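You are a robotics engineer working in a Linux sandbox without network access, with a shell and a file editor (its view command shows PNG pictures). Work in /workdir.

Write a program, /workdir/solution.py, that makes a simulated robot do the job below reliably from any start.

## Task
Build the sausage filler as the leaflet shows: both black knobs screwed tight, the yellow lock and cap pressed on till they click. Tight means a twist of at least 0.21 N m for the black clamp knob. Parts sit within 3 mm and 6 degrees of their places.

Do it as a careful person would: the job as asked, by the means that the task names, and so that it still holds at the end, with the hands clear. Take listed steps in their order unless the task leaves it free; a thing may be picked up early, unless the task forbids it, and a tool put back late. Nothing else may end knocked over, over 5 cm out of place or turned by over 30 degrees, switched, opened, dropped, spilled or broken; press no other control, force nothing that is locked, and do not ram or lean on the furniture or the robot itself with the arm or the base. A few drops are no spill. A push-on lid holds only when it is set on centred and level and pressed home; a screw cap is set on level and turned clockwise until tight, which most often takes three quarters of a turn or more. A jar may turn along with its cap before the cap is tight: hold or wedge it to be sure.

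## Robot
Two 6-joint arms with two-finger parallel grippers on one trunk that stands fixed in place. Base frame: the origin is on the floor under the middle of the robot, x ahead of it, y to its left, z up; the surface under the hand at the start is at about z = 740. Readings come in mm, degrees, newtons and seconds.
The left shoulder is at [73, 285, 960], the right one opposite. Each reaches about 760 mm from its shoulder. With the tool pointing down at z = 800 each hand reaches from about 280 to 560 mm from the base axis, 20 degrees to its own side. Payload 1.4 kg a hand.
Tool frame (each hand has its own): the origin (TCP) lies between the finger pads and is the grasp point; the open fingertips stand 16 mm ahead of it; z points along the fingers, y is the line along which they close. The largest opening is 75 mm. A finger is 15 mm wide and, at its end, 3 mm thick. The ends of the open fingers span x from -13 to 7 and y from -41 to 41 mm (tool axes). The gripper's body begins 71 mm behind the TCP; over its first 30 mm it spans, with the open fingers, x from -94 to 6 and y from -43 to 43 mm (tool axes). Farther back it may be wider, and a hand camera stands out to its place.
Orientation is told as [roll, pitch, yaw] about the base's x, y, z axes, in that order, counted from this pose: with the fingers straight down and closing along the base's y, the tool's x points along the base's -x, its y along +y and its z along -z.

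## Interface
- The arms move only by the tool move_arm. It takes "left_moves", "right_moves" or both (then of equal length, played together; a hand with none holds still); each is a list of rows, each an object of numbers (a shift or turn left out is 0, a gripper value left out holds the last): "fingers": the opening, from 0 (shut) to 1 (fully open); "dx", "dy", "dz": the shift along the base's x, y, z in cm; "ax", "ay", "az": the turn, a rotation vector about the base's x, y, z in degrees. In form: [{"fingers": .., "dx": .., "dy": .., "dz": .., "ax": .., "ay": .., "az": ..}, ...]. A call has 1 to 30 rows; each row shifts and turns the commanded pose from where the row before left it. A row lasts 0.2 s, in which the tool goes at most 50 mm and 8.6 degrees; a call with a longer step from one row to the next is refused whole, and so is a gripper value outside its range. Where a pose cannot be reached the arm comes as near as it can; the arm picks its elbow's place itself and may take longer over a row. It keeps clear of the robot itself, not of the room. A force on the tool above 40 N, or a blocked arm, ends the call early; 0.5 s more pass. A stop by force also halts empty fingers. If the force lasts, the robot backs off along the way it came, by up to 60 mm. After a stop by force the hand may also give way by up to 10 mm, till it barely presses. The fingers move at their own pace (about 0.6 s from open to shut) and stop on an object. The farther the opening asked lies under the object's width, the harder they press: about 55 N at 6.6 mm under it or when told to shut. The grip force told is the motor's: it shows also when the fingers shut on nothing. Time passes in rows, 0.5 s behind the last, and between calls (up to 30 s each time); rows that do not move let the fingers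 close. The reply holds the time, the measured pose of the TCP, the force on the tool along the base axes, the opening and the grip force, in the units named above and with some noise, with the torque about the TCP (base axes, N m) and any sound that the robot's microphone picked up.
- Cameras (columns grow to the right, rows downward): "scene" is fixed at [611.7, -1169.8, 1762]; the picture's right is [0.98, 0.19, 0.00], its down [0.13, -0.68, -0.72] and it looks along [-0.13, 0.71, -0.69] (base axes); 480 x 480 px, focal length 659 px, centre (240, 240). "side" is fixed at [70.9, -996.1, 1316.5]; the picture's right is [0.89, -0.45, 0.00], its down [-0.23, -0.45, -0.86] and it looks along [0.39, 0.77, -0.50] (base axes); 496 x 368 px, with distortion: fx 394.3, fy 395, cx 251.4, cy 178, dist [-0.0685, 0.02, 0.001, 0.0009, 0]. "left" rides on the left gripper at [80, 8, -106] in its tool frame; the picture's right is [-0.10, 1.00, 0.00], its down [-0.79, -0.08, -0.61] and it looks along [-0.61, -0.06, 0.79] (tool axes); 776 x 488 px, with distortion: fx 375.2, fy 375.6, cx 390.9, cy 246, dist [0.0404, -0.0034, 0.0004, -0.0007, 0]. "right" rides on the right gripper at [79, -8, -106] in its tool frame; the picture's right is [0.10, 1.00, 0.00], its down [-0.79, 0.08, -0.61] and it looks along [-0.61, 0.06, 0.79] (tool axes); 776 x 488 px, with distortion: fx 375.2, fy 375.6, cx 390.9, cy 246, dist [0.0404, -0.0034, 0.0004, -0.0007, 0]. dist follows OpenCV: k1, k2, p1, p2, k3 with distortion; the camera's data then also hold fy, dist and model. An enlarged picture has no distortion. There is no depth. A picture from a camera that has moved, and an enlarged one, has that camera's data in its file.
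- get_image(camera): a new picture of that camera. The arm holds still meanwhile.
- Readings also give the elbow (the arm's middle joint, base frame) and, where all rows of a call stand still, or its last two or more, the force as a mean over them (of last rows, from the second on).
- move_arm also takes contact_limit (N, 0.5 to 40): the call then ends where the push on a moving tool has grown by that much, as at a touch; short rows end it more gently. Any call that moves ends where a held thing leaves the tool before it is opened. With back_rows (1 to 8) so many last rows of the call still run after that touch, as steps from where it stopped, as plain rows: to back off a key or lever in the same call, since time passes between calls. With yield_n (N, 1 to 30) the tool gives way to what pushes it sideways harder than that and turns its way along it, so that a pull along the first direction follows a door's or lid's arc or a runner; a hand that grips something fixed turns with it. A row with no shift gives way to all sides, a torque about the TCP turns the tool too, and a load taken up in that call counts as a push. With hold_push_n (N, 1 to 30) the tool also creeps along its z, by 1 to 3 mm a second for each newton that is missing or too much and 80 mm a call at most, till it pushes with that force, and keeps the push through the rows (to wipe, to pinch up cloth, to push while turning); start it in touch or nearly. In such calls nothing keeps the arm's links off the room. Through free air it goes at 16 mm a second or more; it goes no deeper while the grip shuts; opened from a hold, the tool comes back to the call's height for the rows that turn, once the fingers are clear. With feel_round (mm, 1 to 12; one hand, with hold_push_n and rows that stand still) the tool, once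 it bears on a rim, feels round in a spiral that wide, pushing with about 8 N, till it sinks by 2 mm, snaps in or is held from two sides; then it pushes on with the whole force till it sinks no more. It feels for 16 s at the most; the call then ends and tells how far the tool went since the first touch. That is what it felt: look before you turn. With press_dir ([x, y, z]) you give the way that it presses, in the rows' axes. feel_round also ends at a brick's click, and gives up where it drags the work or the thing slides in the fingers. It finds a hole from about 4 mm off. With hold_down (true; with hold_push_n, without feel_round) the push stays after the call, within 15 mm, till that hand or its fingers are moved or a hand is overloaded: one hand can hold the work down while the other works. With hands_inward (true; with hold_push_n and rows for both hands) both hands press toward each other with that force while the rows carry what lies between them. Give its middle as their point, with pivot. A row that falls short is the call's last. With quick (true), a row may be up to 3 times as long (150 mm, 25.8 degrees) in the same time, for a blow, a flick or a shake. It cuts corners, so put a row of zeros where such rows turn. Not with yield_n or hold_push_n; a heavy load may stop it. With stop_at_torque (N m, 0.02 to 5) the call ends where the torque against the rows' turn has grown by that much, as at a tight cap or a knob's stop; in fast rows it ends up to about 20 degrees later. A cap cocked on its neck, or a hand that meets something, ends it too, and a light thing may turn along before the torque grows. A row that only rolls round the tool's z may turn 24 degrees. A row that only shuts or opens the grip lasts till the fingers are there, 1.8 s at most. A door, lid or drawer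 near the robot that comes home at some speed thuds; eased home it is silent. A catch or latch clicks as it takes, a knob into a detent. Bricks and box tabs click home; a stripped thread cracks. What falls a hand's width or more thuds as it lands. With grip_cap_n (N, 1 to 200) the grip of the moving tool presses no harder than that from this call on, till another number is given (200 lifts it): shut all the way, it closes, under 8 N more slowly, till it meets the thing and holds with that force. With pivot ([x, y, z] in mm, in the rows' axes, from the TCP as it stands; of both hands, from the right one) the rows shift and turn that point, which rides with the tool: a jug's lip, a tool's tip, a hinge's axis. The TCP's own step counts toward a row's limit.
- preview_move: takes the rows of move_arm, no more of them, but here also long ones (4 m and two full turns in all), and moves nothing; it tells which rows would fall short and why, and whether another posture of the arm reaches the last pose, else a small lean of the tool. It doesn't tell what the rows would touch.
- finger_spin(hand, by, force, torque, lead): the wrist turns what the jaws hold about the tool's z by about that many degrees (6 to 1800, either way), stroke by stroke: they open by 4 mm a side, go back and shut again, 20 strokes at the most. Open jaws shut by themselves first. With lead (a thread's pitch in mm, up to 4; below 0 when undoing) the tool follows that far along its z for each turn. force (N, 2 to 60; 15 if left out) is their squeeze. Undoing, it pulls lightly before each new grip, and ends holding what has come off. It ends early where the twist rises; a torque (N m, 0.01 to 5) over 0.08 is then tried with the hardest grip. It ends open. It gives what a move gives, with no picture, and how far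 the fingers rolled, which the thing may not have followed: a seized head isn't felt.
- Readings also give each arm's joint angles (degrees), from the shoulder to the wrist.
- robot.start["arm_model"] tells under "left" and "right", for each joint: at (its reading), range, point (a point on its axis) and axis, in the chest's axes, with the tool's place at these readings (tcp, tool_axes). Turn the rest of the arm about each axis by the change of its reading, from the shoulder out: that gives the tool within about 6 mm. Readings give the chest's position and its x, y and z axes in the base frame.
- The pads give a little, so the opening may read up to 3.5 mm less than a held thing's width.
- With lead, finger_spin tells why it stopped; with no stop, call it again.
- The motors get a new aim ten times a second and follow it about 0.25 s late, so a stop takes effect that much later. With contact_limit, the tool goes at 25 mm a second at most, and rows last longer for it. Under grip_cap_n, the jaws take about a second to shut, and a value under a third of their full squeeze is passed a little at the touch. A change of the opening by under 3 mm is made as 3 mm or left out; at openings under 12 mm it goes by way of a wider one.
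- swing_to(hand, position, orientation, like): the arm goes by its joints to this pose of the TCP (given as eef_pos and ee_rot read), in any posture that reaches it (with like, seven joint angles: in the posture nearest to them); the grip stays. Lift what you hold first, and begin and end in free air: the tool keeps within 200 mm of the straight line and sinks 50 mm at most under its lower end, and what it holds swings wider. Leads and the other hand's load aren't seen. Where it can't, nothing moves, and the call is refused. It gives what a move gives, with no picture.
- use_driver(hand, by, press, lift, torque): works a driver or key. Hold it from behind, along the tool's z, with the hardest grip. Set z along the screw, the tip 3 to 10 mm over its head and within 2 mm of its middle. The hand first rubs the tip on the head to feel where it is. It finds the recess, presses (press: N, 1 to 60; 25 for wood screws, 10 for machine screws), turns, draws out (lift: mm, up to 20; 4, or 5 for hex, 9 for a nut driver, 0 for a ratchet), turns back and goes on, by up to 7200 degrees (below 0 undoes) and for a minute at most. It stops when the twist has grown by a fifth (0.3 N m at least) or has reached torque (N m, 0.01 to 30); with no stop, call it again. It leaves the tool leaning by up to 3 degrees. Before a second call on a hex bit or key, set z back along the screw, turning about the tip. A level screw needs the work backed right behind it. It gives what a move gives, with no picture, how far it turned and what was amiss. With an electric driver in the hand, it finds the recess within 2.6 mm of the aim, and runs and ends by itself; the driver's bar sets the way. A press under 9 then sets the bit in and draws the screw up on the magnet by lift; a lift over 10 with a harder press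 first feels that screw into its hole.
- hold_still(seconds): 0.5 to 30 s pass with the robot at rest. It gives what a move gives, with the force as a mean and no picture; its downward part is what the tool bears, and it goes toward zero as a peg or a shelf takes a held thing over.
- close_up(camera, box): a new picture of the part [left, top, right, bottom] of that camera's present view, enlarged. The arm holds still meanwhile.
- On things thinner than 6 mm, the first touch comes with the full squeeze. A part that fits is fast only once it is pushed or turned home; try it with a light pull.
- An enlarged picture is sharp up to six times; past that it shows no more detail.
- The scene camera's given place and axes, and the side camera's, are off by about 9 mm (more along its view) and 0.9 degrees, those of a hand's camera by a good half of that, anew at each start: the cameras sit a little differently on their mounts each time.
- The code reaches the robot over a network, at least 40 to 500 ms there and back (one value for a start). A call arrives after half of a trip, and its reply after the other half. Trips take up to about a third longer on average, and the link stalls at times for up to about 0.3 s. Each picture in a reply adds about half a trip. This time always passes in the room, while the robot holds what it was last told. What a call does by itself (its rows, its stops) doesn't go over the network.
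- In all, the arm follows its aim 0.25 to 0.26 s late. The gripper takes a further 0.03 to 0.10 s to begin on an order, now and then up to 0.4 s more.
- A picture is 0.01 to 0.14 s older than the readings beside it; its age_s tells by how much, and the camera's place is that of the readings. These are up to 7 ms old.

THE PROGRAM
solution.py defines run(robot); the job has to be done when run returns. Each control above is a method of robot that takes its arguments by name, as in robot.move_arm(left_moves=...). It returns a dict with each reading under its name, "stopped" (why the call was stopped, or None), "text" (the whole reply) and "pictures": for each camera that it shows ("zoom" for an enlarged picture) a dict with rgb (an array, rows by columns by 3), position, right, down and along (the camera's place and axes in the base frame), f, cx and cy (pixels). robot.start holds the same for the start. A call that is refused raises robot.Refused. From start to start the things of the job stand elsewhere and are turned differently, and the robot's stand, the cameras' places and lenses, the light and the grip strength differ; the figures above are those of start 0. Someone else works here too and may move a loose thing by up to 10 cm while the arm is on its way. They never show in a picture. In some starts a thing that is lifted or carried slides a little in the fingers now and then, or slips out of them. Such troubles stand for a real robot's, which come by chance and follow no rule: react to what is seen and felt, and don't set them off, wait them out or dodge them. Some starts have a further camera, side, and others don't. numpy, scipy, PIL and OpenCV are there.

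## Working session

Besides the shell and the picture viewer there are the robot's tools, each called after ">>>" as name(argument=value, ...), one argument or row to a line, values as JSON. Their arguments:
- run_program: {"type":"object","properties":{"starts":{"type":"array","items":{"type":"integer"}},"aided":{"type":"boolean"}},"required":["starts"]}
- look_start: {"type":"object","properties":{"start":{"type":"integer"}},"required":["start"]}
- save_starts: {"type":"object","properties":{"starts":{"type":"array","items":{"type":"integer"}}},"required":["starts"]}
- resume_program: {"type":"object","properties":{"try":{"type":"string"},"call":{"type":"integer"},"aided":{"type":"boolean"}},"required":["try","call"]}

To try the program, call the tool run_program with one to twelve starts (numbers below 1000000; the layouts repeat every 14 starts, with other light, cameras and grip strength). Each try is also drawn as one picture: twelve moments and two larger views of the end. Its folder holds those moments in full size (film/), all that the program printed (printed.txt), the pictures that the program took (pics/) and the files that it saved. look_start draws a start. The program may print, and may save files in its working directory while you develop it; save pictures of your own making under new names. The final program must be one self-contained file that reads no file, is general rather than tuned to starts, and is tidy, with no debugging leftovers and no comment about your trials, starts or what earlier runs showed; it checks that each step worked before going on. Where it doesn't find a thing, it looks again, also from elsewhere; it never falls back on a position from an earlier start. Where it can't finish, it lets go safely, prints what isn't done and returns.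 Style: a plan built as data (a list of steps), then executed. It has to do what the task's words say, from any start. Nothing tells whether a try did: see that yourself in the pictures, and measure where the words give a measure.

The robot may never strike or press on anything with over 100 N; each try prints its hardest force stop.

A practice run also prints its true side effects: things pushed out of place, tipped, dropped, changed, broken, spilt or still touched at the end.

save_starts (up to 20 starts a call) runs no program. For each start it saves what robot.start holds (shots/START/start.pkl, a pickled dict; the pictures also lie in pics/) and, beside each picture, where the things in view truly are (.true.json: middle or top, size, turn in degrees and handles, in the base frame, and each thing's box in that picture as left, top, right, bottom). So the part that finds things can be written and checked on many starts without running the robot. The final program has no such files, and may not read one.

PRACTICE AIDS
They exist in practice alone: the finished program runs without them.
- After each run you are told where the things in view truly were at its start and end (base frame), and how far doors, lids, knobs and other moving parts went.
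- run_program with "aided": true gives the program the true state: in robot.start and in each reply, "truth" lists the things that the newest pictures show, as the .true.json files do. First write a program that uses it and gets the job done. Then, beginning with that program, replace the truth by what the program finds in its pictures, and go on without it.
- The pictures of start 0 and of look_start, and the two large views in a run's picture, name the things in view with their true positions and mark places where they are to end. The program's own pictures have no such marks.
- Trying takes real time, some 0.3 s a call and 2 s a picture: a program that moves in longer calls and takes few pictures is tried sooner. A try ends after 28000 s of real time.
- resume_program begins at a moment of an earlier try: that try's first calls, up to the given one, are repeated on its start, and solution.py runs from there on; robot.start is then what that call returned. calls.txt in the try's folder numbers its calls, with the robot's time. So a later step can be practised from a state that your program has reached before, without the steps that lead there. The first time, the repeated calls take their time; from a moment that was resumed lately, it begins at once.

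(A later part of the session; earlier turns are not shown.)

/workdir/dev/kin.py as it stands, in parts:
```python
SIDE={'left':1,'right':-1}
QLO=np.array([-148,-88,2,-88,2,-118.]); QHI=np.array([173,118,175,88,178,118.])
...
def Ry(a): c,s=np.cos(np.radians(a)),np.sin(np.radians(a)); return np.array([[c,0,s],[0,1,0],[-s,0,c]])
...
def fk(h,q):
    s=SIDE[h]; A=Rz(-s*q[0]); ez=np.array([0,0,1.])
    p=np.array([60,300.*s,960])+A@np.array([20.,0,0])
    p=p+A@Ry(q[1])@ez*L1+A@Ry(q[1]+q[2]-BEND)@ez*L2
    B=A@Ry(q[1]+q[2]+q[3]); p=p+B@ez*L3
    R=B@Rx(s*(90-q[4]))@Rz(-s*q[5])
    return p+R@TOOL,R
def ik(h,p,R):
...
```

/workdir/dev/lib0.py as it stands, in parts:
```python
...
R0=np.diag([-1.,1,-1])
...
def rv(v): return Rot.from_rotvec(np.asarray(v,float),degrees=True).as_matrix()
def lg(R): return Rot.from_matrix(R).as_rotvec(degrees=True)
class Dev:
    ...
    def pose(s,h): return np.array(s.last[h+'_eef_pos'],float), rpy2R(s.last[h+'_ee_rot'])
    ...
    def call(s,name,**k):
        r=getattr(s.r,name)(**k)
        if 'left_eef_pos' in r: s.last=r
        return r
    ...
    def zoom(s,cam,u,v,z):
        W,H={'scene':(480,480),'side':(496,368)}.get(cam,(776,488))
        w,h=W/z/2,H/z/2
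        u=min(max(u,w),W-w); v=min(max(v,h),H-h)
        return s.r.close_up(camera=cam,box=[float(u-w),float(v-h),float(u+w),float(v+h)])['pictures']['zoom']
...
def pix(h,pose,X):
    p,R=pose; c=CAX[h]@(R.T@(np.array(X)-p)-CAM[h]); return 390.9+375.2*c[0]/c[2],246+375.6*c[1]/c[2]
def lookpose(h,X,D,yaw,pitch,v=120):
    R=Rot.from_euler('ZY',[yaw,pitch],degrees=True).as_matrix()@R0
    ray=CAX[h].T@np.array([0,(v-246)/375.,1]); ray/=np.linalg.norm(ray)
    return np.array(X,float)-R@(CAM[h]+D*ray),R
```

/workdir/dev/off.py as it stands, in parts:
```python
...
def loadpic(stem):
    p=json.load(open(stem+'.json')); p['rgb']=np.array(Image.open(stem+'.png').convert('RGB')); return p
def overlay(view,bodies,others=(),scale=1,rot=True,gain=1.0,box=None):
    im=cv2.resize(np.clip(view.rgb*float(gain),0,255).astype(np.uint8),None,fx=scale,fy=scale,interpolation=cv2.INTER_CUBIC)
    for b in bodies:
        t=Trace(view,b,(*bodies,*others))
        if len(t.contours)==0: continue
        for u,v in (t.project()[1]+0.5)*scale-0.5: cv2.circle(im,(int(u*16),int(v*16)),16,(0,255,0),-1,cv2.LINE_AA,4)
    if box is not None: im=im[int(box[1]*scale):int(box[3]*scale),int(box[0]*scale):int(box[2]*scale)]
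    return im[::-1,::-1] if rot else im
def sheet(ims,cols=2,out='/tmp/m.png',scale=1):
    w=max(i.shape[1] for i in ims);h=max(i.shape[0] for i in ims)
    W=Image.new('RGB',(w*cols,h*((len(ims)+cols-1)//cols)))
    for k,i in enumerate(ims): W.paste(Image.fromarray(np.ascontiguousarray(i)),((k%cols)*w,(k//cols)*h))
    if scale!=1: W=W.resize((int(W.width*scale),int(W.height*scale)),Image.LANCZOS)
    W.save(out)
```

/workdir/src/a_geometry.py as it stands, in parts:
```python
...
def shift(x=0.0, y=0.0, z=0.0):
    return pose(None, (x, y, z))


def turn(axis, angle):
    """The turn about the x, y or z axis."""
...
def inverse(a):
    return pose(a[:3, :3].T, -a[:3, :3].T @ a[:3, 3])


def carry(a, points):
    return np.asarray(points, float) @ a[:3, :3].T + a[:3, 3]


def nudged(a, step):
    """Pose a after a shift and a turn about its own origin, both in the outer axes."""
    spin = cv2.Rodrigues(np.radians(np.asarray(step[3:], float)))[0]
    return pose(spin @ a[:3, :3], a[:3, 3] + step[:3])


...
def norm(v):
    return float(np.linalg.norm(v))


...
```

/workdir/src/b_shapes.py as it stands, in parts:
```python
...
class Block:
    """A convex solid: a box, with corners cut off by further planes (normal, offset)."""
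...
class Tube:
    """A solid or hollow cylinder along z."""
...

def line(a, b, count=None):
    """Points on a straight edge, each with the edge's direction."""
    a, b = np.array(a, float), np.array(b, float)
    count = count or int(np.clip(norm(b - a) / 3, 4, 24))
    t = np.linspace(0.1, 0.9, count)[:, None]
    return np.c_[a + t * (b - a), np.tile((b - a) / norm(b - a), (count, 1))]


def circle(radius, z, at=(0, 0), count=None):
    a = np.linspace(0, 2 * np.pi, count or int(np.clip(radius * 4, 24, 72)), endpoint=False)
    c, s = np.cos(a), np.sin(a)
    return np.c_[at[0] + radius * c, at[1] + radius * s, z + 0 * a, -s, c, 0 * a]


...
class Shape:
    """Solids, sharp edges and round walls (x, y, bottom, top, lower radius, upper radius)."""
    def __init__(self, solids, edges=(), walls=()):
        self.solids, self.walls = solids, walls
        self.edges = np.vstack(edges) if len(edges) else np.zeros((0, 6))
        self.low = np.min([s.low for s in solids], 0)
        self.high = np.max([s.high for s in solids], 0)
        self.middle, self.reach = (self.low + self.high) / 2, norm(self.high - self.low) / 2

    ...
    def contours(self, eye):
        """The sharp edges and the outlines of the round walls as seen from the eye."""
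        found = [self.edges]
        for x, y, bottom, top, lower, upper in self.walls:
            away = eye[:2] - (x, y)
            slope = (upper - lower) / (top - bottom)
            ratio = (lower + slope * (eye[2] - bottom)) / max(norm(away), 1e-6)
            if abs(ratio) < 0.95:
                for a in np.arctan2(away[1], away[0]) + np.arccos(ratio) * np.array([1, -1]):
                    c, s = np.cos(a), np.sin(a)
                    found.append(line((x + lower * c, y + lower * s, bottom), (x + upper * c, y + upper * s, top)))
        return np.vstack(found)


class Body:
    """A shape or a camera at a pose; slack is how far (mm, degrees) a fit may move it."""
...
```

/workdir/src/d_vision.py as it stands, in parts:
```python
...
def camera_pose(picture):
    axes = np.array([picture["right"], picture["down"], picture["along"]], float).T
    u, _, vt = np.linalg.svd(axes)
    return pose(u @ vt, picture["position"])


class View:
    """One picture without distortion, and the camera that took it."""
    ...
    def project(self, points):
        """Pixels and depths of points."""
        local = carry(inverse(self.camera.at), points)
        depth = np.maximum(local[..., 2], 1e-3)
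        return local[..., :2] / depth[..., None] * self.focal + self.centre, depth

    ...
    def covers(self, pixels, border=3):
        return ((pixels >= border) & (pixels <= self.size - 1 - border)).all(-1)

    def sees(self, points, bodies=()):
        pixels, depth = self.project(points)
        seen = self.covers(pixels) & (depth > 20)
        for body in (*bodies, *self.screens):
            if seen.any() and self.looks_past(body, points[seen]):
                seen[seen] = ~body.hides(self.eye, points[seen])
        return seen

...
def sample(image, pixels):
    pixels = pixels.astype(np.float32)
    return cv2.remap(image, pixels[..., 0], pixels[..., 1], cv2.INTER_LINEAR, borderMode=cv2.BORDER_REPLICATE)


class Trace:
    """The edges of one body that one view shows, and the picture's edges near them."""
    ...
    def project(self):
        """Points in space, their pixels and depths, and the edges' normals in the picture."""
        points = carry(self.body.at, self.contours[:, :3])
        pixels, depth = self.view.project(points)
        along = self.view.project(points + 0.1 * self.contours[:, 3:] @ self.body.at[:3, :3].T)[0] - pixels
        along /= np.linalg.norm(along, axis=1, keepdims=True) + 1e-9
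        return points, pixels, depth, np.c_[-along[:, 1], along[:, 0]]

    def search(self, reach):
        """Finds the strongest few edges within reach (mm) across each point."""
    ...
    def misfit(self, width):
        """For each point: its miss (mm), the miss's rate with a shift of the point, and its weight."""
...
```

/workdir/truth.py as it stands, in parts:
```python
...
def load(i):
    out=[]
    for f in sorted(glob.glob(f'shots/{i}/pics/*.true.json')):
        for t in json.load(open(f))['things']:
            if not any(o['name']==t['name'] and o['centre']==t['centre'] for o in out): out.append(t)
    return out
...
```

```bash
cd /workdir; cat >> dev/off.py <<'E'
def dimfit(make,d,keys,pairs,free,reaches=(2,1,0.6,0.4),others=()):
    """pairs: list of (view, body); all bodies get shape make(d); free: bodies with slack"""
    from scipy.optimize import least_squares
    for reach in reaches:
        sh=make(d); tr=[]
        for v,b in pairs:
            b.shape=sh; t=Trace(v,b,(b,*others)); allc=sh.contours(carry(inverse(b.at),v.eye))
            t.mask=v.sees(carry(b.at,allc[:,:3]),(b,*others))
            if t.mask.sum()<4: continue
            t.search(reach); _,miss,_,w=t.misfit(0.5*reach); _,px,_,n=t.project()
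            t.n=n; t.e=px+n*(miss*t.scale)[:,None]; t.w=np.sqrt(w); tr.append(t)
        a0=[b.at for b in free]; x0=np.array([d[k] for k in keys],float); nf=6*len(free)
        sl=np.concatenate([b.slack for b in free])
        def res(x):
            for i,b in enumerate(free): b.at=nudged(a0[i],x[6*i:6*i+6])
            dd=dict(d); dd.update(zip(keys,x[nf:])); s=make(dd); r=[0.3*x[:nf]/sl,0.05*(x[nf:]-x0)]
            for t in tr:
                c=s.contours(carry(inverse(t.body.at),t.view.eye))[t.mask]
                r.append(t.w*((t.view.project(carry(t.body.at,c[:,:3]))[0]-t.e)*t.n).sum(1))
            return np.concatenate(r)
        s=least_squares(res,np.r_[np.zeros(nf),x0],loss='soft_l1',f_scale=0.7,diff_step=None,max_nfev=8); r=res(s.x)
        d.update(zip(keys,s.x[nf:].tolist()))
    for v,b in pairs: b.shape=make(d)
    print({k:round(d[k],2) for k in keys},'rms px %.2f'%np.sqrt(np.mean(r**2)))
E
cat > /tmp/t.py <<'E'
exec(open('/workdir/dev/off.py').read())
D='runs/006_start0/pics/'
C=pickle.load(open('dev/cams006.pkl','rb'))
cams={};views=[]
for k,c in [('045',0),('046',0),('053',1),('054',1),('061',2),('062',2)]:
    cams.setdefault(c,Body(None,C[k],(5,5,5,2,2,2))); views.append(View(loadpic(D+k+'_zoom'),cams[c]))
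def make(d):
    globals().update(d)
    solids=[Block((-95,-65,0),(95,65,pt)),Tube(ro,pt,cz),Tube(ro,cz,ct,ri+0.3),Block((-so,yb,pt),(so,-44,zt))]
    edges=[circle(ro,ct,count=72),circle(ri,ct,count=72),circle(rd,cz,count=36),circle(rf,cz,count=48)]
    walls=[(0,0,15,60,ro,ro)]
    for s in (1,-1):
        solids+=[Block((min(s*si,s*so),yf,pt),(max(s*si,s*so),yb,zt)),Block((min(s*si,s*li),yf,pt),(max(s*si,s*li),yl,zl)),Tube(rr,pt,203,at=(s*rx,0))]
        edges+=[line((s*so,yf,15),(s*so,yf,50),10),line((s*li,yf,15),(s*li,yf,50),10),line((s*li,yl,zl),(s*si,yl,zl),4),line((s*li,yl,zl),(s*li,yf,zl),4),line((s*si,yl,zt),(s*si,yb,zt),4)]
        walls+=[(s*rx,0,25,160,rr,rr)]
    edges+=[line((-si,yb,zt),(si,yb,zt),10),line((-li,yf,zf),(li,yf,zf),6)]
    for a,b in (((-1,-1),(1,-1)),((1,-1),(1,1)),((1,1),(-1,1)),((-1,1),(-1,-1))):
        for z in (pt-0.3,0.3): edges.append(line((94.7*a[0],64.7*a[1],z),(94.7*b[0],64.7*b[1],z),20))
    return Shape(solids,edges,walls)
d=dict(pt=10,so=26,si=19,li=12,yb=-52.3,yf=-62,yl=-58,zt=56.3,zl=56,cz=55,rx=73,zf=13,ro=51,ri=46,ct=65,rd=12,rr=4,rf=45.7)
base=Body(make(d),np.eye(4))
dimfit(make,d,[k for k in d if k not in('pt',)],[(v,base) for v in views],list(cams.values()),reaches=(3,2,1.5,1,0.6,0.4))
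sheet([overlay(v,[base],gain=1.5) for v in (views[0],views[2],views[4],views[5])])
pickle.dump({c:b.at for c,b in cams.items()},open('dev/cams006b.pkl','wb'))
E
python3 /tmp/t.py
```

```text
{'so': 26.21, 'si': 18.75, 'li': 11.84, 'yb': -54.07, 'yf': -63.36, 'yl': -60.35, 'zt': 57.93, 'zl': 58.3, 'cz': 56.57, 'rx': 72.55, 'zf': 14.29, 'ro': 50.63, 'ri': 46.29, 'ct': 66.1, 'rd': 13.55, 'rr': 4.05, 'rf': 45.84} rms px 0.47
```

View /tmp/m.png

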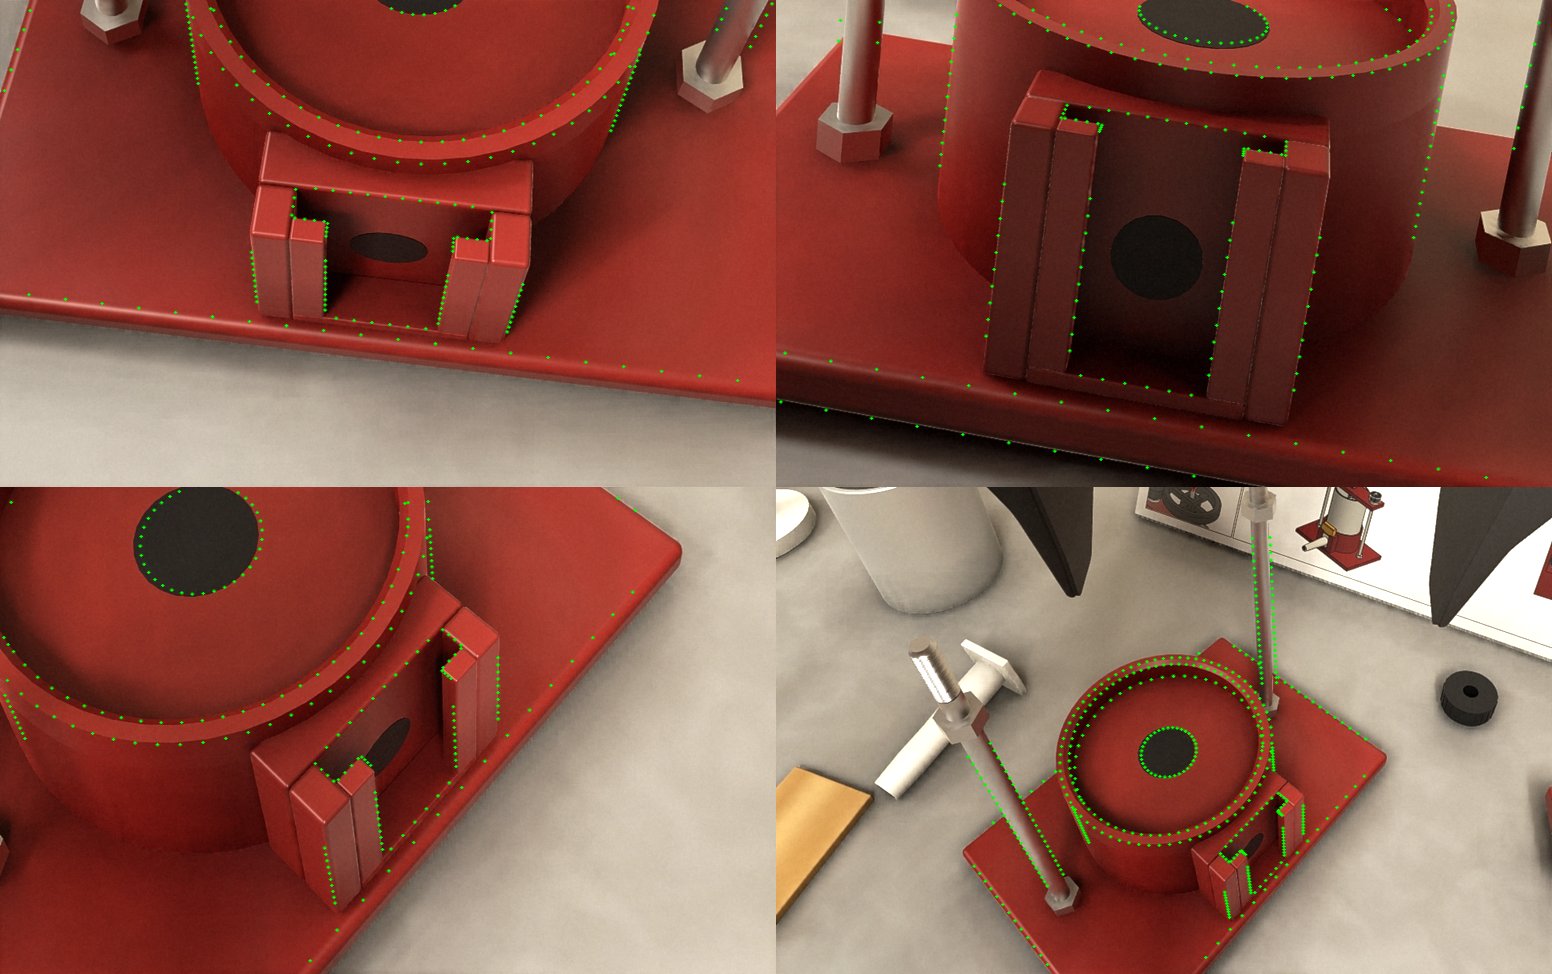

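```bash
cd /workdir; cat > dev/e6.py <<'E'
def run(robot):
    d=Dev(robot); log=[]
    T={t['name']:t for t in robot.start['truth']} if isinstance(robot.start['truth'],list) else robot.start['truth']
    B=np.array(T['sausage filler base']['centre'])*[1,1,0]+[0,0,785]
    rng=np.random.default_rng(1)
    def goq(h,q):
        q0=ik(h,*d.cmd[h]); n=int(np.ceil(np.abs(q-q0).max()/2.6))+1; rows=[]
        for i in range(n):
            p0,Ra=fk(h,q0+(q-q0)*i/n); p,R=fk(h,q0+(q-q0)*(i+1)/n); a=lg(R@Ra.T); e=(p-p0)/10
            rows.append(dict(zip(['dx','dy','dz','ax','ay','az'],map(float,[*e,*a]))))
        rows+=[{}]*2
        for i in range(0,len(rows),30): d.call('move_arm',**{h+'_moves':rows[i:i+30]})
        d.cmd[h]=fk(h,q)
        if np.linalg.norm(d.pose(h)[0]-d.cmd[h][0])>25: print('lost',d.last['text'][-200:]); d.cmd[h]=d.pose(h)
    home={h:ik(h,[280,SIDE[h]*400,1000],Ry(-15)@R0) for h in SIDE}
    for h in SIDE: goq(h,home[h])
    for h in SIDE:
        n=0
        while n<12:
            p,R=lookpose(h,B,rng.uniform(280,420),rng.uniform(-80,80)-SIDE[h]*20,rng.uniform(-45,10),v=115)
            R2=rv(R[:,0]*[1,1,0]*rng.uniform(-25,25)); p=B+R2@(p-B); R=R2@R
            q=ik(h,p,R)
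            if q is None or (q<QLO+8).any() or (q>QHI-8).any() or q[2]<40 or p[2]<930 or p[0]<280: continue
            if p[2]<985 and np.linalg.norm((p-B)[:2])<150: continue
            q0=ik(h,*d.cmd[h])
            if any((lambda p: p[2]<(975 if np.linalg.norm((p-B)[:2])<150 or p[0]>500 else 925))(fk(h,q0+(q-q0)*t)[0]) for t in np.linspace(.1,.9,9)): continue
            goq(h,q); n+=1
            u,v=pix(h,d.pose(h),B); z=d.zoom(h,u,v,1.7)
            log.append(dict(h=h,q=np.delete(d.q(h),2),pose=d.pose(h),qc=q,pic=z))
        robot.get_image(camera=h)
        for f in (1.0,0.6,0.2,0.0):
            d.call('move_arm',**{h+'_moves':[dict(fingers=f)]+[{}]*3}); z=d.zoom(h,391,260,2.2)
            log.append(dict(h=h,f=d.last[h+'_gripper_width'],pose=d.pose(h),pic=z))
        d.call('move_arm',**{h+'_moves':[dict(fingers=1,dz=2)]})
        d.cmd[h]=d.pose(h); goq(h,home[h])
    pickle.dump(dict(log=log,truth=T),open('log.pkl','wb'))
E
cat dev/lib0.py dev/kin.py dev/e6.py > solution.py
```

```text
(no output)
```

>>> run_program(
  starts=[0,8,10],
  aided=true,
)

```text
start 0: the program ran to its end; ended at 189 s after 79 calls; force stops 0; side effects: none; picture: runs/011_start0/film.png
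truly, at the start (base frame, mm): sausage filler base middle [525.0, -126.0, 841.0], turned -24.0 degrees; filling nozzle middle [523.0, 26.0, 753.0], turned -100.0 degrees; blue sealing ring middle [420.0, 264.0, 756.0], turned -80.0 degrees; filler barrel middle [641.0, 125.0, 795.0], turned 160.0 degrees; piston middle [631.0, 299.0, 829.0], turned 65.0 degrees; red bridge middle [580.0, -393.0, 761.0], turned -79.0 degrees; nylon washer middle [453.0, -368.0, 742.0], turned 61.0 degrees; nylon washer middle [318.0, -423.0, 742.0], turned 117.0 degrees; hand wheel middle [402.0, -561.0, 747.0], turned 2.0 degrees; yellow nozzle lock middle [297.0, -84.0, 746.0], turned 175.0 degrees; black clamp knob middle [373.0, -207.0, 748.0], turned 1.0 degrees; black clamp knob middle [638.0, -260.0, 748.0], turned -173.0 degrees; yellow spindle cap middle [344.0, -153.0, 748.0], turned -119.0 degrees; washer rest middle [390.0, -290.0, 747.0], turned -90.0 degrees; nozzle rest middle [430.0, 70.0, 748.0], turned -90.0 degrees; lock rest middle [390.0, 160.0, 746.0], turned -90.0 degrees
truly, at the end (base frame, mm): sausage filler base middle [525.0, -126.0, 841.0], turned -24.0 degrees; filling nozzle middle [523.0, 26.0, 753.0], turned -100.0 degrees; blue sealing ring middle [420.0, 264.0, 756.0], turned -80.0 degrees; filler barrel middle [641.0, 125.0, 795.0], turned 160.0 degrees; piston middle [631.0, 299.0, 829.0], turned 65.0 degrees; red bridge middle [580.0, -393.0, 761.0], turned -79.0 degrees; nylon washer middle [453.0, -368.0, 742.0], turned 61.0 degrees; nylon washer middle [318.0, -423.0, 742.0], turned 117.0 degrees; hand wheel middle [402.0, -561.0, 747.0], turned 2.0 degrees; yellow nozzle lock middle [297.0, -84.0, 746.0], turned 175.0 degrees; black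 clamp knob middle [373.0, -207.0, 748.0], turned 1.0 degrees; black clamp knob middle [638.0, -260.0, 748.0], turned -173.0 degrees; yellow spindle cap middle [344.0, -153.0, 748.0], turned -119.0 degrees; washer rest middle [390.0, -290.0, 747.0], turned -90.0 degrees; seal board middle [420.0, 264.0, 747.0], turned -80.0 degrees; lock rest middle [390.0, 160.0, 746.0], turned -90.0 degrees

start 8: the program ran to its end; ended at 203 s after 79 calls; force stops 0; side effects: none; picture: runs/011_start8/film.png
truly, at the start (base frame, mm): sausage filler base middle [532.0, -52.0, 841.0], turned 114.0 degrees; filling nozzle middle [357.0, -88.0, 753.0], turned 135.0 degrees; blue sealing ring middle [363.0, 319.0, 756.0], turned -94.0 degrees; filler barrel middle [723.0, 117.0, 795.0], turned 129.0 degrees; piston middle [525.0, 323.0, 829.0], turned -74.0 degrees; red bridge middle [503.0, -338.0, 761.0], turned -93.0 degrees; nylon washer middle [280.0, -36.0, 742.0], turned -109.0 degrees; nylon washer middle [370.0, 3.0, 742.0], turned -152.0 degrees; hand wheel middle [300.0, -469.0, 747.0], turned -148.0 degrees; yellow nozzle lock middle [236.0, -105.0, 746.0], turned -86.0 degrees; black clamp knob middle [248.0, -207.0, 748.0], turned 2.0 degrees; black clamp knob middle [387.0, -373.0, 748.0], turned -171.0 degrees; yellow spindle cap middle [599.0, -259.0, 748.0], turned -20.0 degrees; washer rest middle [340.0, -240.0, 747.0], turned -90.0 degrees; nozzle rest middle [380.0, 120.0, 748.0], turned -90.0 degrees; lock rest middle [340.0, 210.0, 746.0], turned -90.0 degrees
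truly, at the end (base frame, mm): sausage filler base middle [532.0, -52.0, 841.0], turned 114.0 degrees; filling nozzle middle [357.0, -88.0, 753.0], turned 135.0 degrees; blue sealing ring middle [363.0, 319.0, 756.0], turned -94.0 degrees; filler barrel middle [723.0, 117.0, 795.0], turned 129.0 degrees; piston middle [525.0, 323.0, 829.0], turned -74.0 degrees; red bridge middle [503.0, -338.0, 761.0], turned -93.0 degrees; nylon washer middle [280.0, -36.0, 742.0], turned -109.0 degrees; nylon washer middle [370.0, 3.0, 742.0], turned -152.0 degrees; hand wheel middle [300.0, -469.0, 747.0], turned -148.0 degrees; yellow nozzle lock middle [236.0, -105.0, 746.0], turned -86.0 degrees; black clamp knob middle [248.0, -207.0, 748.0], turned 2.0 degrees; black clamp knob middle [387.0, -373.0, 748.0], turned -171.0 degrees; yellow spindle cap middle [599.0, -259.0, 748.0], turned -20.0 degrees; seal board middle [363.0, 319.0, 747.0], turned -94.0 degrees; washer rest middle [340.0, -240.0, 747.0], turned -90.0 degrees; lock rest middle [340.0, 210.0, 746.0], turned -90.0 degrees

start 10: the program ran to its end; ended at 216 s after 79 calls; force stops 0; side effects: none; picture: runs/011_start10/film.png
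truly, at the start (base frame, mm): sausage filler base middle [514.0, -11.0, 841.0], turned 89.0 degrees; filling nozzle middle [671.0, 83.0, 753.0], turned -144.0 degrees; blue sealing ring middle [436.0, 406.0, 756.0], turned -106.0 degrees; filler barrel middle [551.0, 248.0, 795.0], turned -100.0 degrees; piston middle [756.0, 229.0, 829.0], turned 97.0 degrees; red bridge middle [636.0, -253.0, 761.0], turned -92.0 degrees; nylon washer middle [535.0, -156.0, 742.0], turned 67.0 degrees; nylon washer middle [427.0, -284.0, 742.0], turned -111.0 degrees; hand wheel middle [610.0, -418.0, 747.0], turned -68.0 degrees; yellow nozzle lock middle [560.0, 158.0, 746.0], turned 146.0 degrees; black clamp knob middle [326.0, -80.0, 748.0], turned -132.0 degrees; black clamp knob middle [391.0, -19.0, 748.0], turned 70.0 degrees; yellow spindle cap middle [387.0, 41.0, 748.0], turned 173.0 degrees; washer rest middle [390.0, -190.0, 747.0], turned -90.0 degrees; nozzle rest middle [430.0, 170.0, 748.0], turned -90.0 degrees; lock rest middle [390.0, 260.0, 746.0], turned -90.0 degrees
truly, at the end (base frame, mm): sausage filler base middle [514.0, -11.0, 841.0], turned 89.0 degrees; filling nozzle middle [671.0, 83.0, 753.0], turned -144.0 degrees; blue sealing ring middle [436.0, 406.0, 756.0], turned -106.0 degrees; filler barrel middle [551.0, 248.0, 795.0], turned -100.0 degrees; piston middle [756.0, 229.0, 829.0], turned 97.0 degrees; red bridge middle [636.0, -253.0, 761.0], turned -92.0 degrees; nylon washer middle [535.0, -156.0, 742.0], turned 67.0 degrees; nylon washer middle [427.0, -284.0, 742.0], turned -111.0 degrees; hand wheel middle [610.0, -418.0, 747.0], turned -68.0 degrees; yellow nozzle lock middle [560.0, 158.0, 746.0], turned 146.0 degrees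; black clamp knob middle [326.0, -80.0, 748.0], turned -132.0 degrees; black clamp knob middle [391.0, -19.0, 748.0], turned 70.0 degrees; yellow spindle cap middle [387.0, 41.0, 748.0], turned 173.0 degrees; seal board middle [436.0, 406.0, 747.0], turned -106.0 degrees; lock rest middle [390.0, 260.0, 746.0], turned -90.0 degrees; washer rest middle [390.0, -190.0, 747.0], turned -90.0 degrees
```

```bash
cd /workdir; cat >> src/d_vision.py <<'E'
def slide(view, body, others, reach, step=None):
    """The shifts across the line of sight that best lay the body's edges on the picture's, best first."""
    trace = Trace(view, body, (body, *others))
    if len(trace.contours) < 8:
        return [np.zeros(3)]
    _, pixels, depth, normals = trace.project()
    scale = view.focal[0] / np.median(depth)
    step = step or max(reach / 16, 1 / scale)
    soft = cv2.GaussianBlur(view.tone, (0, 0), max(0.5 * step * scale, 0.5))
    slopes = np.dstack([cv2.Sobel(soft, -1, 1, 0), cv2.Sobel(soft, -1, 0, 1)]) * np.float32(step * scale / 8)
    ticks = np.arange(-int(reach / step), int(reach / step) + 1) * step
    grid = np.stack(np.meshgrid(ticks, ticks), -1)
    every = slice(None, None, len(pixels) // 200 + 1)
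    spots = pixels[every] + grid.reshape(-1, 1, 2) * scale
    normals = normals[every].astype(np.float32)
    across, down = sample(slopes[..., :3], spots), sample(slopes[..., 3:], spots)
    right = np.linalg.norm(across * normals[:, :1] + down * normals[:, 1:], axis=2)
    wrong = np.linalg.norm(down * normals[:, :1] - across * normals[:, 1:], axis=2)
    score = (np.sqrt(np.clip(right - wrong, 0, 0.25)) * view.covers(spots)).mean(1).reshape(grid.shape[:2])
    score = score.astype(np.float32)
    peaks = np.argwhere(score == cv2.dilate(score, np.ones((3, 3))))
    peaks = sorted(peaks.tolist(), key=lambda at: -score[at[0], at[1]])[:4]
    return [view.camera.at[:3, :2] @ grid[row, column] for row, column in peaks]


E
cat > /tmp/t.py <<'E'
exec(open('/workdir/dev/off.py').read())
D='runs/006_start0/pics/'
C=pickle.load(open('dev/cams006.pkl','rb'))
v=View(loadpic(D+'061_zoom'),Body(None,C['061'])); v2=View(loadpic(D+'053_zoom'),Body(None,C['053']))
def prof(v,a,z):
    r=np.arange(42,54,0.25); X=np.c_[r*np.cos(np.radians(a)),r*np.sin(np.radians(a)),z+0*r]
    return sample(v.rgb,v.project(X)[0][None])[0,:,0]
for a in (-150,-60): print(a,prof(v,a,65))
im=[cv2.resize(v.rgb[::-1,::-1][60:300,200:520],None,fx=2.4,fy=2.4,interpolation=cv2.INTER_CUBIC),cv2.resize(v2.rgb[::-1,::-1][0:240,400:720],None,fx=2.4,fy=2.4,interpolation=cv2.INTER_CUBIC)]
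sheet([np.clip(i*1.8,0,255).astype(np.uint8) for i in im])
E
python3 /tmp/t.py
```

```text
-150 [ 61  60  60  59  57  55  55  53  53  52  49  49  52  62  74  74  73  76  99 107 106 108 107 106 106 107 108 108 107 107 108 104  92  90  89  90  90  89  90  90  90  90
  90  90  89  90  90  90]
-60 [ 56  56  71  94 100 101 102 101 102 114 116 116 118 116 117 118 119 118 120 120 119 118 115  97  92  93  94  97  98 100  87  67  63  64  64  64  64  65  66  66  64  65
  67  66  67  68  70  69]
```

View /tmp/m.png

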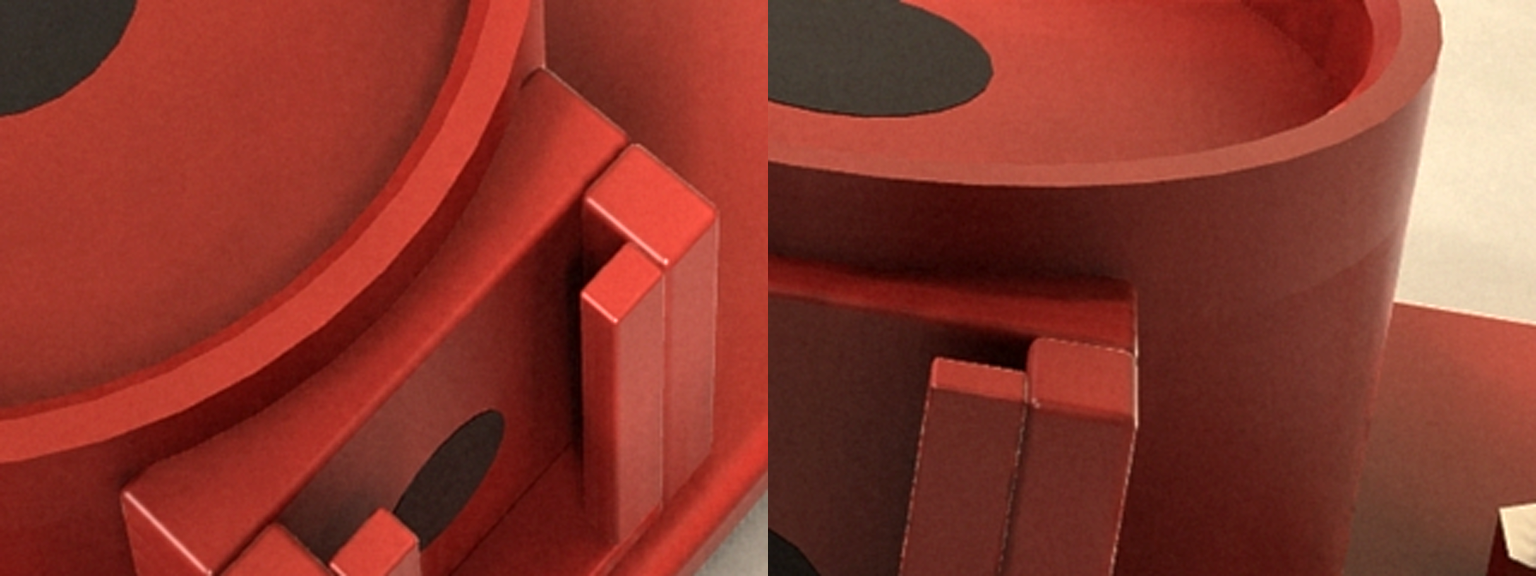

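```bash
cd /workdir; cat > dev/basefit.py <<'E'
exec(open('/workdir/dev/off.py').read())
def make(d):
    globals().update(d)
    solids=[Block((-95,-65+py,0),(95,65+py,pt)),Tube(ro,pt,cz),Tube(ro,cz,ct-ch,rf),Tube(ro,ct-ch,ct,ri),Block((-so,yb,pt),(so,-44,zt))]
    edges=[circle(ro,ct,count=72),circle(ri,ct,count=72),circle(rd,cz,count=36)]
    walls=[(0,0,15,60,ro,ro)]
    for s in (1,-1):
        solids+=[Block((min(s*si,s*so),yf,pt),(max(s*si,s*so),yb,zt)),Block((min(s*si,s*li),yf,pt),(max(s*si,s*li),yl,zl)),Tube(rr,pt,203,at=(s*rx,0)),Tube(8,pt,pt+8,at=(s*rx,0))]
        edges+=[line((s*so,yf,15),(s*so,yf,50),10),line((s*li,yf,15),(s*li,yf,50),10),line((s*li,yl,zl),(s*si,yl,zl),4),line((s*li,yl,zl),(s*li,yf,zl),4),line((s*si,yl,zt),(s*si,yb,zt),4)]
        walls+=[(s*rx,0,25,160,rr,rr)]
    edges+=[line((-si,yb,zt),(si,yb,zt),10),line((-li,yf,zf),(li,yf,zf),6)]
    for a,b in (((-1,-1),(1,-1)),((1,-1),(1,1)),((1,1),(-1,1)),((-1,1),(-1,-1))):
        for z in (pt-0.4,0.4): edges.append(line((94.6*a[0],64.6*a[1]+py,z),(94.6*b[0],64.6*b[1]+py,z),20))
    return Shape(solids,edges,walls)
d=dict(pt=10,so=26,si=19,li=12,yb=-52.3,yf=-62,yl=-58,zt=56.3,zl=56,cz=55,rx=73,zf=13,ro=50.5,ri=47,ct=64,rd=13.5,rr=4,rf=45.6,ch=2,py=0)
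def locate(v,base,reach):
    a=v.camera.at; best=None
    for s in slide(v,base,(),reach)[:3]:
        v.camera.at=nudged(a,np.r_[-s,0,0,0]); sup=fit([v],[base],reaches=(6,3,1.5,0.8))[0]
        if best is None or sup[0]>best[0]: best=(sup[0],v.camera.at)
    v.camera.at=best[1]; return best[0]
if __name__=='__main__':
    items=[]
    for st in (0,8,10):
        L=pickle.load(open(f'runs/011_start{st}/log.pkl','rb')); t=L['truth']['sausage filler base']
        B=shift(*t['centre'][:2],740)@turn('z',t['yaw'])
        for l in L['log']:
            if 'q' in l: items.append((st,l,B,View(l['pic'],Body(None,inverse(B)@camera_pose(l['pic']),(8,8,8,3,3,3)))))
    base=Body(make(d),np.eye(4))
    for rnd in range(3):
        t0=time.time(); sup=np.array([locate(v,base,25 if rnd==0 else 6) for *_,v in items]); print(sup,time.time()-t0)
        good=[v for (*_,v),s in zip(items,sup) if s>=np.sort(sup)[-14]]
        dimfit(make,d,[k for k in d if k not in('rf','ch')],[(v,base) for v in good],[v.camera for v in good],reaches=(2,1.2,0.7))
    pickle.dump([(st,{k:x for k,x in l.items() if k!='pic'},camera_pose(l['pic']),B@v.camera.at,s) for (st,l,B,v),s in zip(items,sup)],open('dev/cal011.pkl','wb'))
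    sheet([overlay(v,[base],gain=1.3) for v in good[::4]])
E
time python3 dev/basefit.py
```

```text
[0.38 0.4  0.33 0.39 0.46 0.42 0.39 0.34 0.42 0.46 0.34 0.46 0.69 0.54 0.51 0.59 0.56 0.52 0.71 0.59 0.69 0.55 0.6  0.54 0.6  0.5  0.48 0.59 0.43 0.54 0.44 0.49 0.49
 0.63 0.61 0.56 0.61 0.55 0.63 0.51 0.6  0.53 0.69 0.5  0.49 0.48 0.52 0.62 0.61 0.54 0.45 0.67 0.48 0.43 0.48 0.44 0.64 0.51 0.61 0.5  0.53 0.5  0.52 0.65 0.65 0.55
 0.48 0.44 0.45 0.49 0.51 0.45] 8.088506937026978
{'pt': 10.67, 'so': 26.62, 'si': 18.64, 'li': 12.27, 'yb': -52.1, 'yf': -61.72, 'yl': -58.09, 'zt': 57.71, 'zl': 57.27, 'cz': 54.2, 'rx': 72.58, 'zf': 13.0, 'ro': 50.85, 'ri': 47.21, 'ct': 65.09, 'rd': 13.75, 'rr': 3.94, 'py': -0.33} rms px 0.41
[0.39 0.44 0.36 0.44 0.48 0.49 0.46 0.39 0.48 0.62 0.35 0.61 0.74 0.61 0.56 0.6  0.74 0.67 0.76 0.63 0.76 0.68 0.58 0.72 0.78 0.73 0.63 0.79 0.68 0.62 0.65 0.71 0.64
 0.74 0.69 0.72 0.77 0.65 0.81 0.63 0.74 0.73 0.78 0.64 0.67 0.71 0.75 0.77 0.76 0.8  0.75 0.73 0.74 0.78 0.75 0.71 0.73 0.75 0.67 0.62 0.76 0.54 0.79 0.79 0.69 0.78
 0.72 0.46 0.48 0.54 0.73 0.48] 6.978594064712524
{'pt': 16.02, 'so': 27.1, 'si': 18.6, 'li': 12.3, 'yb': -51.78, 'yf': -62.05, 'yl': -59.27, 'zt': 64.41, 'zl': 61.48, 'cz': 59.46, 'rx': 72.14, 'zf': 13.0, 'ro': 50.99, 'ri': 47.45, 'ct': 71.37, 'rd': 13.81, 'rr': 3.93, 'py': -1.06} rms px 0.29
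[0.4  0.73 0.42 0.49 0.76 0.61 0.66 0.72 0.54 0.79 0.59 0.73 0.71 0.62 0.56 0.74 0.83 0.83 0.81 0.63 0.77 0.73 0.59 0.78 0.88 0.8  0.77 0.87 0.75 0.58 0.8  0.78 0.78
 0.84 0.8  0.79 0.87 0.79 0.92 0.81 0.8  0.8  0.83 0.72 0.81 0.82 0.85 0.89 0.87 0.86 0.79 0.86 0.83 0.85 0.86 0.77 0.87 0.85 0.75 0.77 0.86 0.83 0.85 0.89 0.93 0.84
 0.76 0.47 0.43 0.56 0.84 0.45] 6.865306854248047
{'pt': 15.9, 'so': 26.07, 'si': 18.62, 'li': 12.18, 'yb': -51.56, 'yf': -64.44, 'yl': -59.88, 'zt': 64.17, 'zl': 60.24, 'cz': 59.28, 'rx': 72.16, 'zf': 13.0, 'ro': 51.02, 'ri': 47.5, 'ct': 71.21, 'rd': 13.82, 'rr': 3.93, 'py': -1.26} rms px 0.28
real	1m2.474s
user	1m9.767s
sys	0m1.698s
```

View /tmp/m.png

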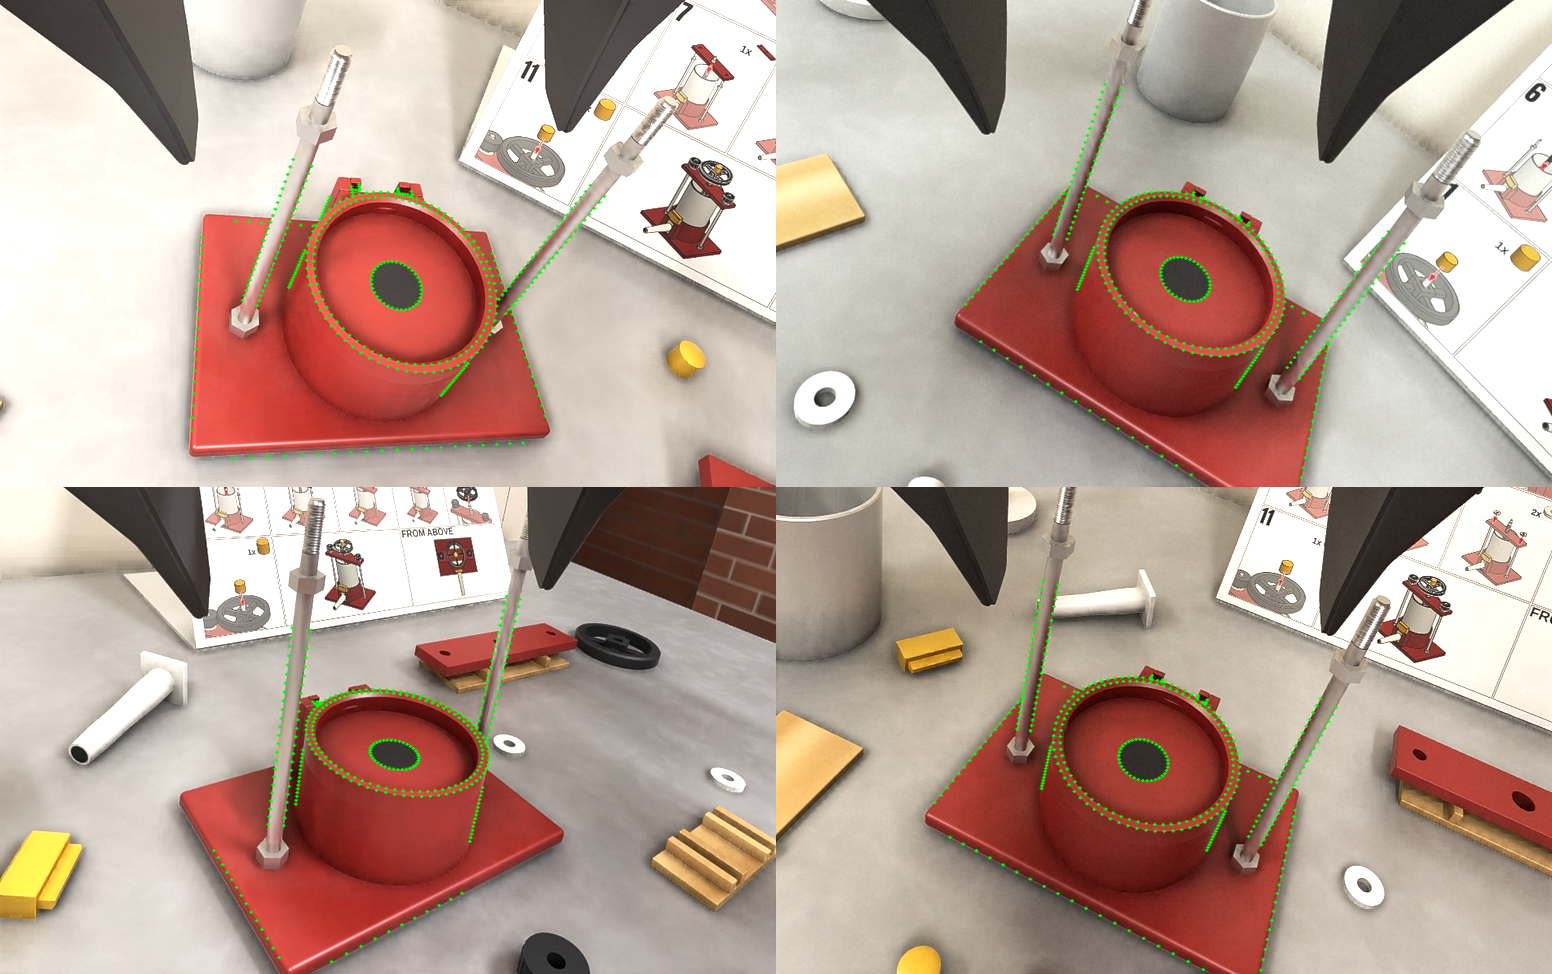

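```bash
cd /workdir; python3 - <<'E'
s=open('src/b_shapes.py').read()
s=s.replace('''def line(a, b, count=None):
    """Points on a straight edge, each with the edge's direction."""''','''def line(a, b, count=None, facing=(0, 0, 0)):
    """Points on a straight edge, each with the edge's direction and the side it shows to."""''')
s=s.replace("np.tile((b - a) / norm(b - a), (count, 1))]","np.tile(np.r_[(b - a) / norm(b - a), facing], (count, 1))]")
s=s.replace("z + 0 * a, -s, c, 0 * a]","z + 0 * a, -s, c, np.zeros((len(a), 4))]")
s=s.replace("np.zeros((0, 6))","np.zeros((0, 9))")
s=s.replace("        found = [self.edges]\n","        found = [self.edges[((eye - self.edges[:, :3]) * self.edges[:, 6:]).sum(1) >= 0]]\n")
open('src/b_shapes.py','w').write(s)
s=open('src/d_vision.py').read()
s=s.replace("self.contours[:, 3:] @","self.contours[:, 3:6] @")
open('src/d_vision.py','w').write(s)
s=open('dev/off.py').read()
s=s.replace("allc=sh.contours(carry(inverse(b.at),v.eye))","t.eye=carry(inverse(b.at),v.eye); allc=sh.contours(t.eye)").replace("c=s.contours(carry(inverse(t.body.at),t.view.eye))[t.mask]","c=s.contours(t.eye)\n                if len(c)!=len(t.mask): r.append(np.zeros(len(t.w))); continue\n                c=c[t.mask]")
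open('dev/off.py','w').write(s)
s=open('dev/basefit.py').read()
s=s.replace("""        for z in (pt-0.4,0.4): edges.append(line((94.6*a[0],64.6*a[1]+py,z),(94.6*b[0],64.6*b[1]+py,z),20))""",
"""        m=-np.r_[np.add(a,b)/2,0]
        for z,f in ((pt-0.5,m),(pb+0.5,-m)): edges.append(line((94.5*a[0],64.5*a[1]+py,z),(94.5*b[0],64.5*b[1]+py,z),24,f))""")
s=s.replace("Block((-95,-65+py,0),(95,65+py,pt))","Block((-94.3,-64.3+py,pb+.6),(94.3,64.3+py,pt-.6))")
s=s.replace("walls+=[(s*rx,0,25,160,rr,rr)]","walls+=[(s*rx,ry,25,160,rr,rr)]; edges+=[circle(rt,203,(s*rx,ry),16)]").replace("Tube(rr,pt,203,at=(s*rx,0))","Tube(rr,pt,202,at=(s*rx,ry))")
s=s.replace("d=dict(pt=10,so=26,si=19,li=12,yb=-52.3,yf=-62,yl=-58,zt=56.3,zl=56,cz=55,rx=73,zf=13,ro=50.5,ri=47,ct=64,rd=13.5,rr=4,rf=45.6,ch=2,py=0)","d=dict(pt=10,pb=0,so=26.3,si=18.6,li=12.2,yb=-52,yf=-62,yl=-58.2,zt=57,zl=56,cz=54,rx=72,ry=0,rt=3,zf=13,ro=51,ri=47.5,ct=66,rd=13.9,rr=4,rf=45.8,ch=2,py=0)")
s=s.replace("good=[v for (*_,v),s in zip(items,sup) if s>=np.sort(sup)[-14]]","good=[items[a+i][3] for a,n in ((0,7),(24,4),(48,4)) for i in np.argsort(-sup[a:a+24])[:n]]")
s=s.replace("not in('rf','ch')","not in('rf','ch','pt')").replace("print(sup,time.time()-t0)","print(sup.reshape(3,-1).mean(1),sup.min())")
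s=s.replace("sheet([overlay(v,[base],gain=1.3) for v in good[::4]])","sheet([overlay(v,[base],gain=1.2,scale=1.5,box=(150,0,650,330)) for v in (good[0],good[3],good[8],good[12])])")
open('dev/basefit.py','w').write(s)
E
time python3 dev/basefit.py
```

```text
[0.52 0.61 0.57] 0.320878491582579
{'pb': -0.45, 'so': 26.53, 'si': 18.58, 'li': 11.99, 'yb': -52.44, 'yf': -62.65, 'yl': -58.88, 'zt': 58.37, 'zl': 55.31, 'cz': 54.14, 'rx': 72.01, 'ry': 0.08, 'rt': 2.75, 'zf': 12.94, 'ro': 50.91, 'ri': 47.37, 'ct': 66.07, 'rd': 13.77, 'rr': 3.92, 'py': -0.13} rms px 0.32
[0.56 0.68 0.7 ] 0.3455243317528809
{'pb': 0.07, 'so': 26.47, 'si': 18.5, 'li': 12.02, 'yb': -52.38, 'yf': -62.81, 'yl': -58.96, 'zt': 58.96, 'zl': 55.45, 'cz': 54.46, 'rx': 71.94, 'ry': 0.14, 'rt': 2.77, 'zf': 12.52, 'ro': 50.87, 'ri': 47.33, 'ct': 66.38, 'rd': 13.76, 'rr': 3.91, 'py': -0.13} rms px 0.32
[0.59 0.72 0.71] 0.35014081416551474
{'pb': 0.25, 'so': 26.5, 'si': 18.51, 'li': 12.0, 'yb': -52.36, 'yf': -62.85, 'yl': -58.83, 'zt': 59.03, 'zl': 55.29, 'cz': 54.56, 'rx': 71.95, 'ry': 0.17, 'rt': 2.88, 'zf': 12.62, 'ro': 50.88, 'ri': 47.33, 'ct': 66.48, 'rd': 13.77, 'rr': 3.92, 'py': -0.19} rms px 0.33
real	1m1.076s
user	1m7.814s
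sys	0m1.496s
```

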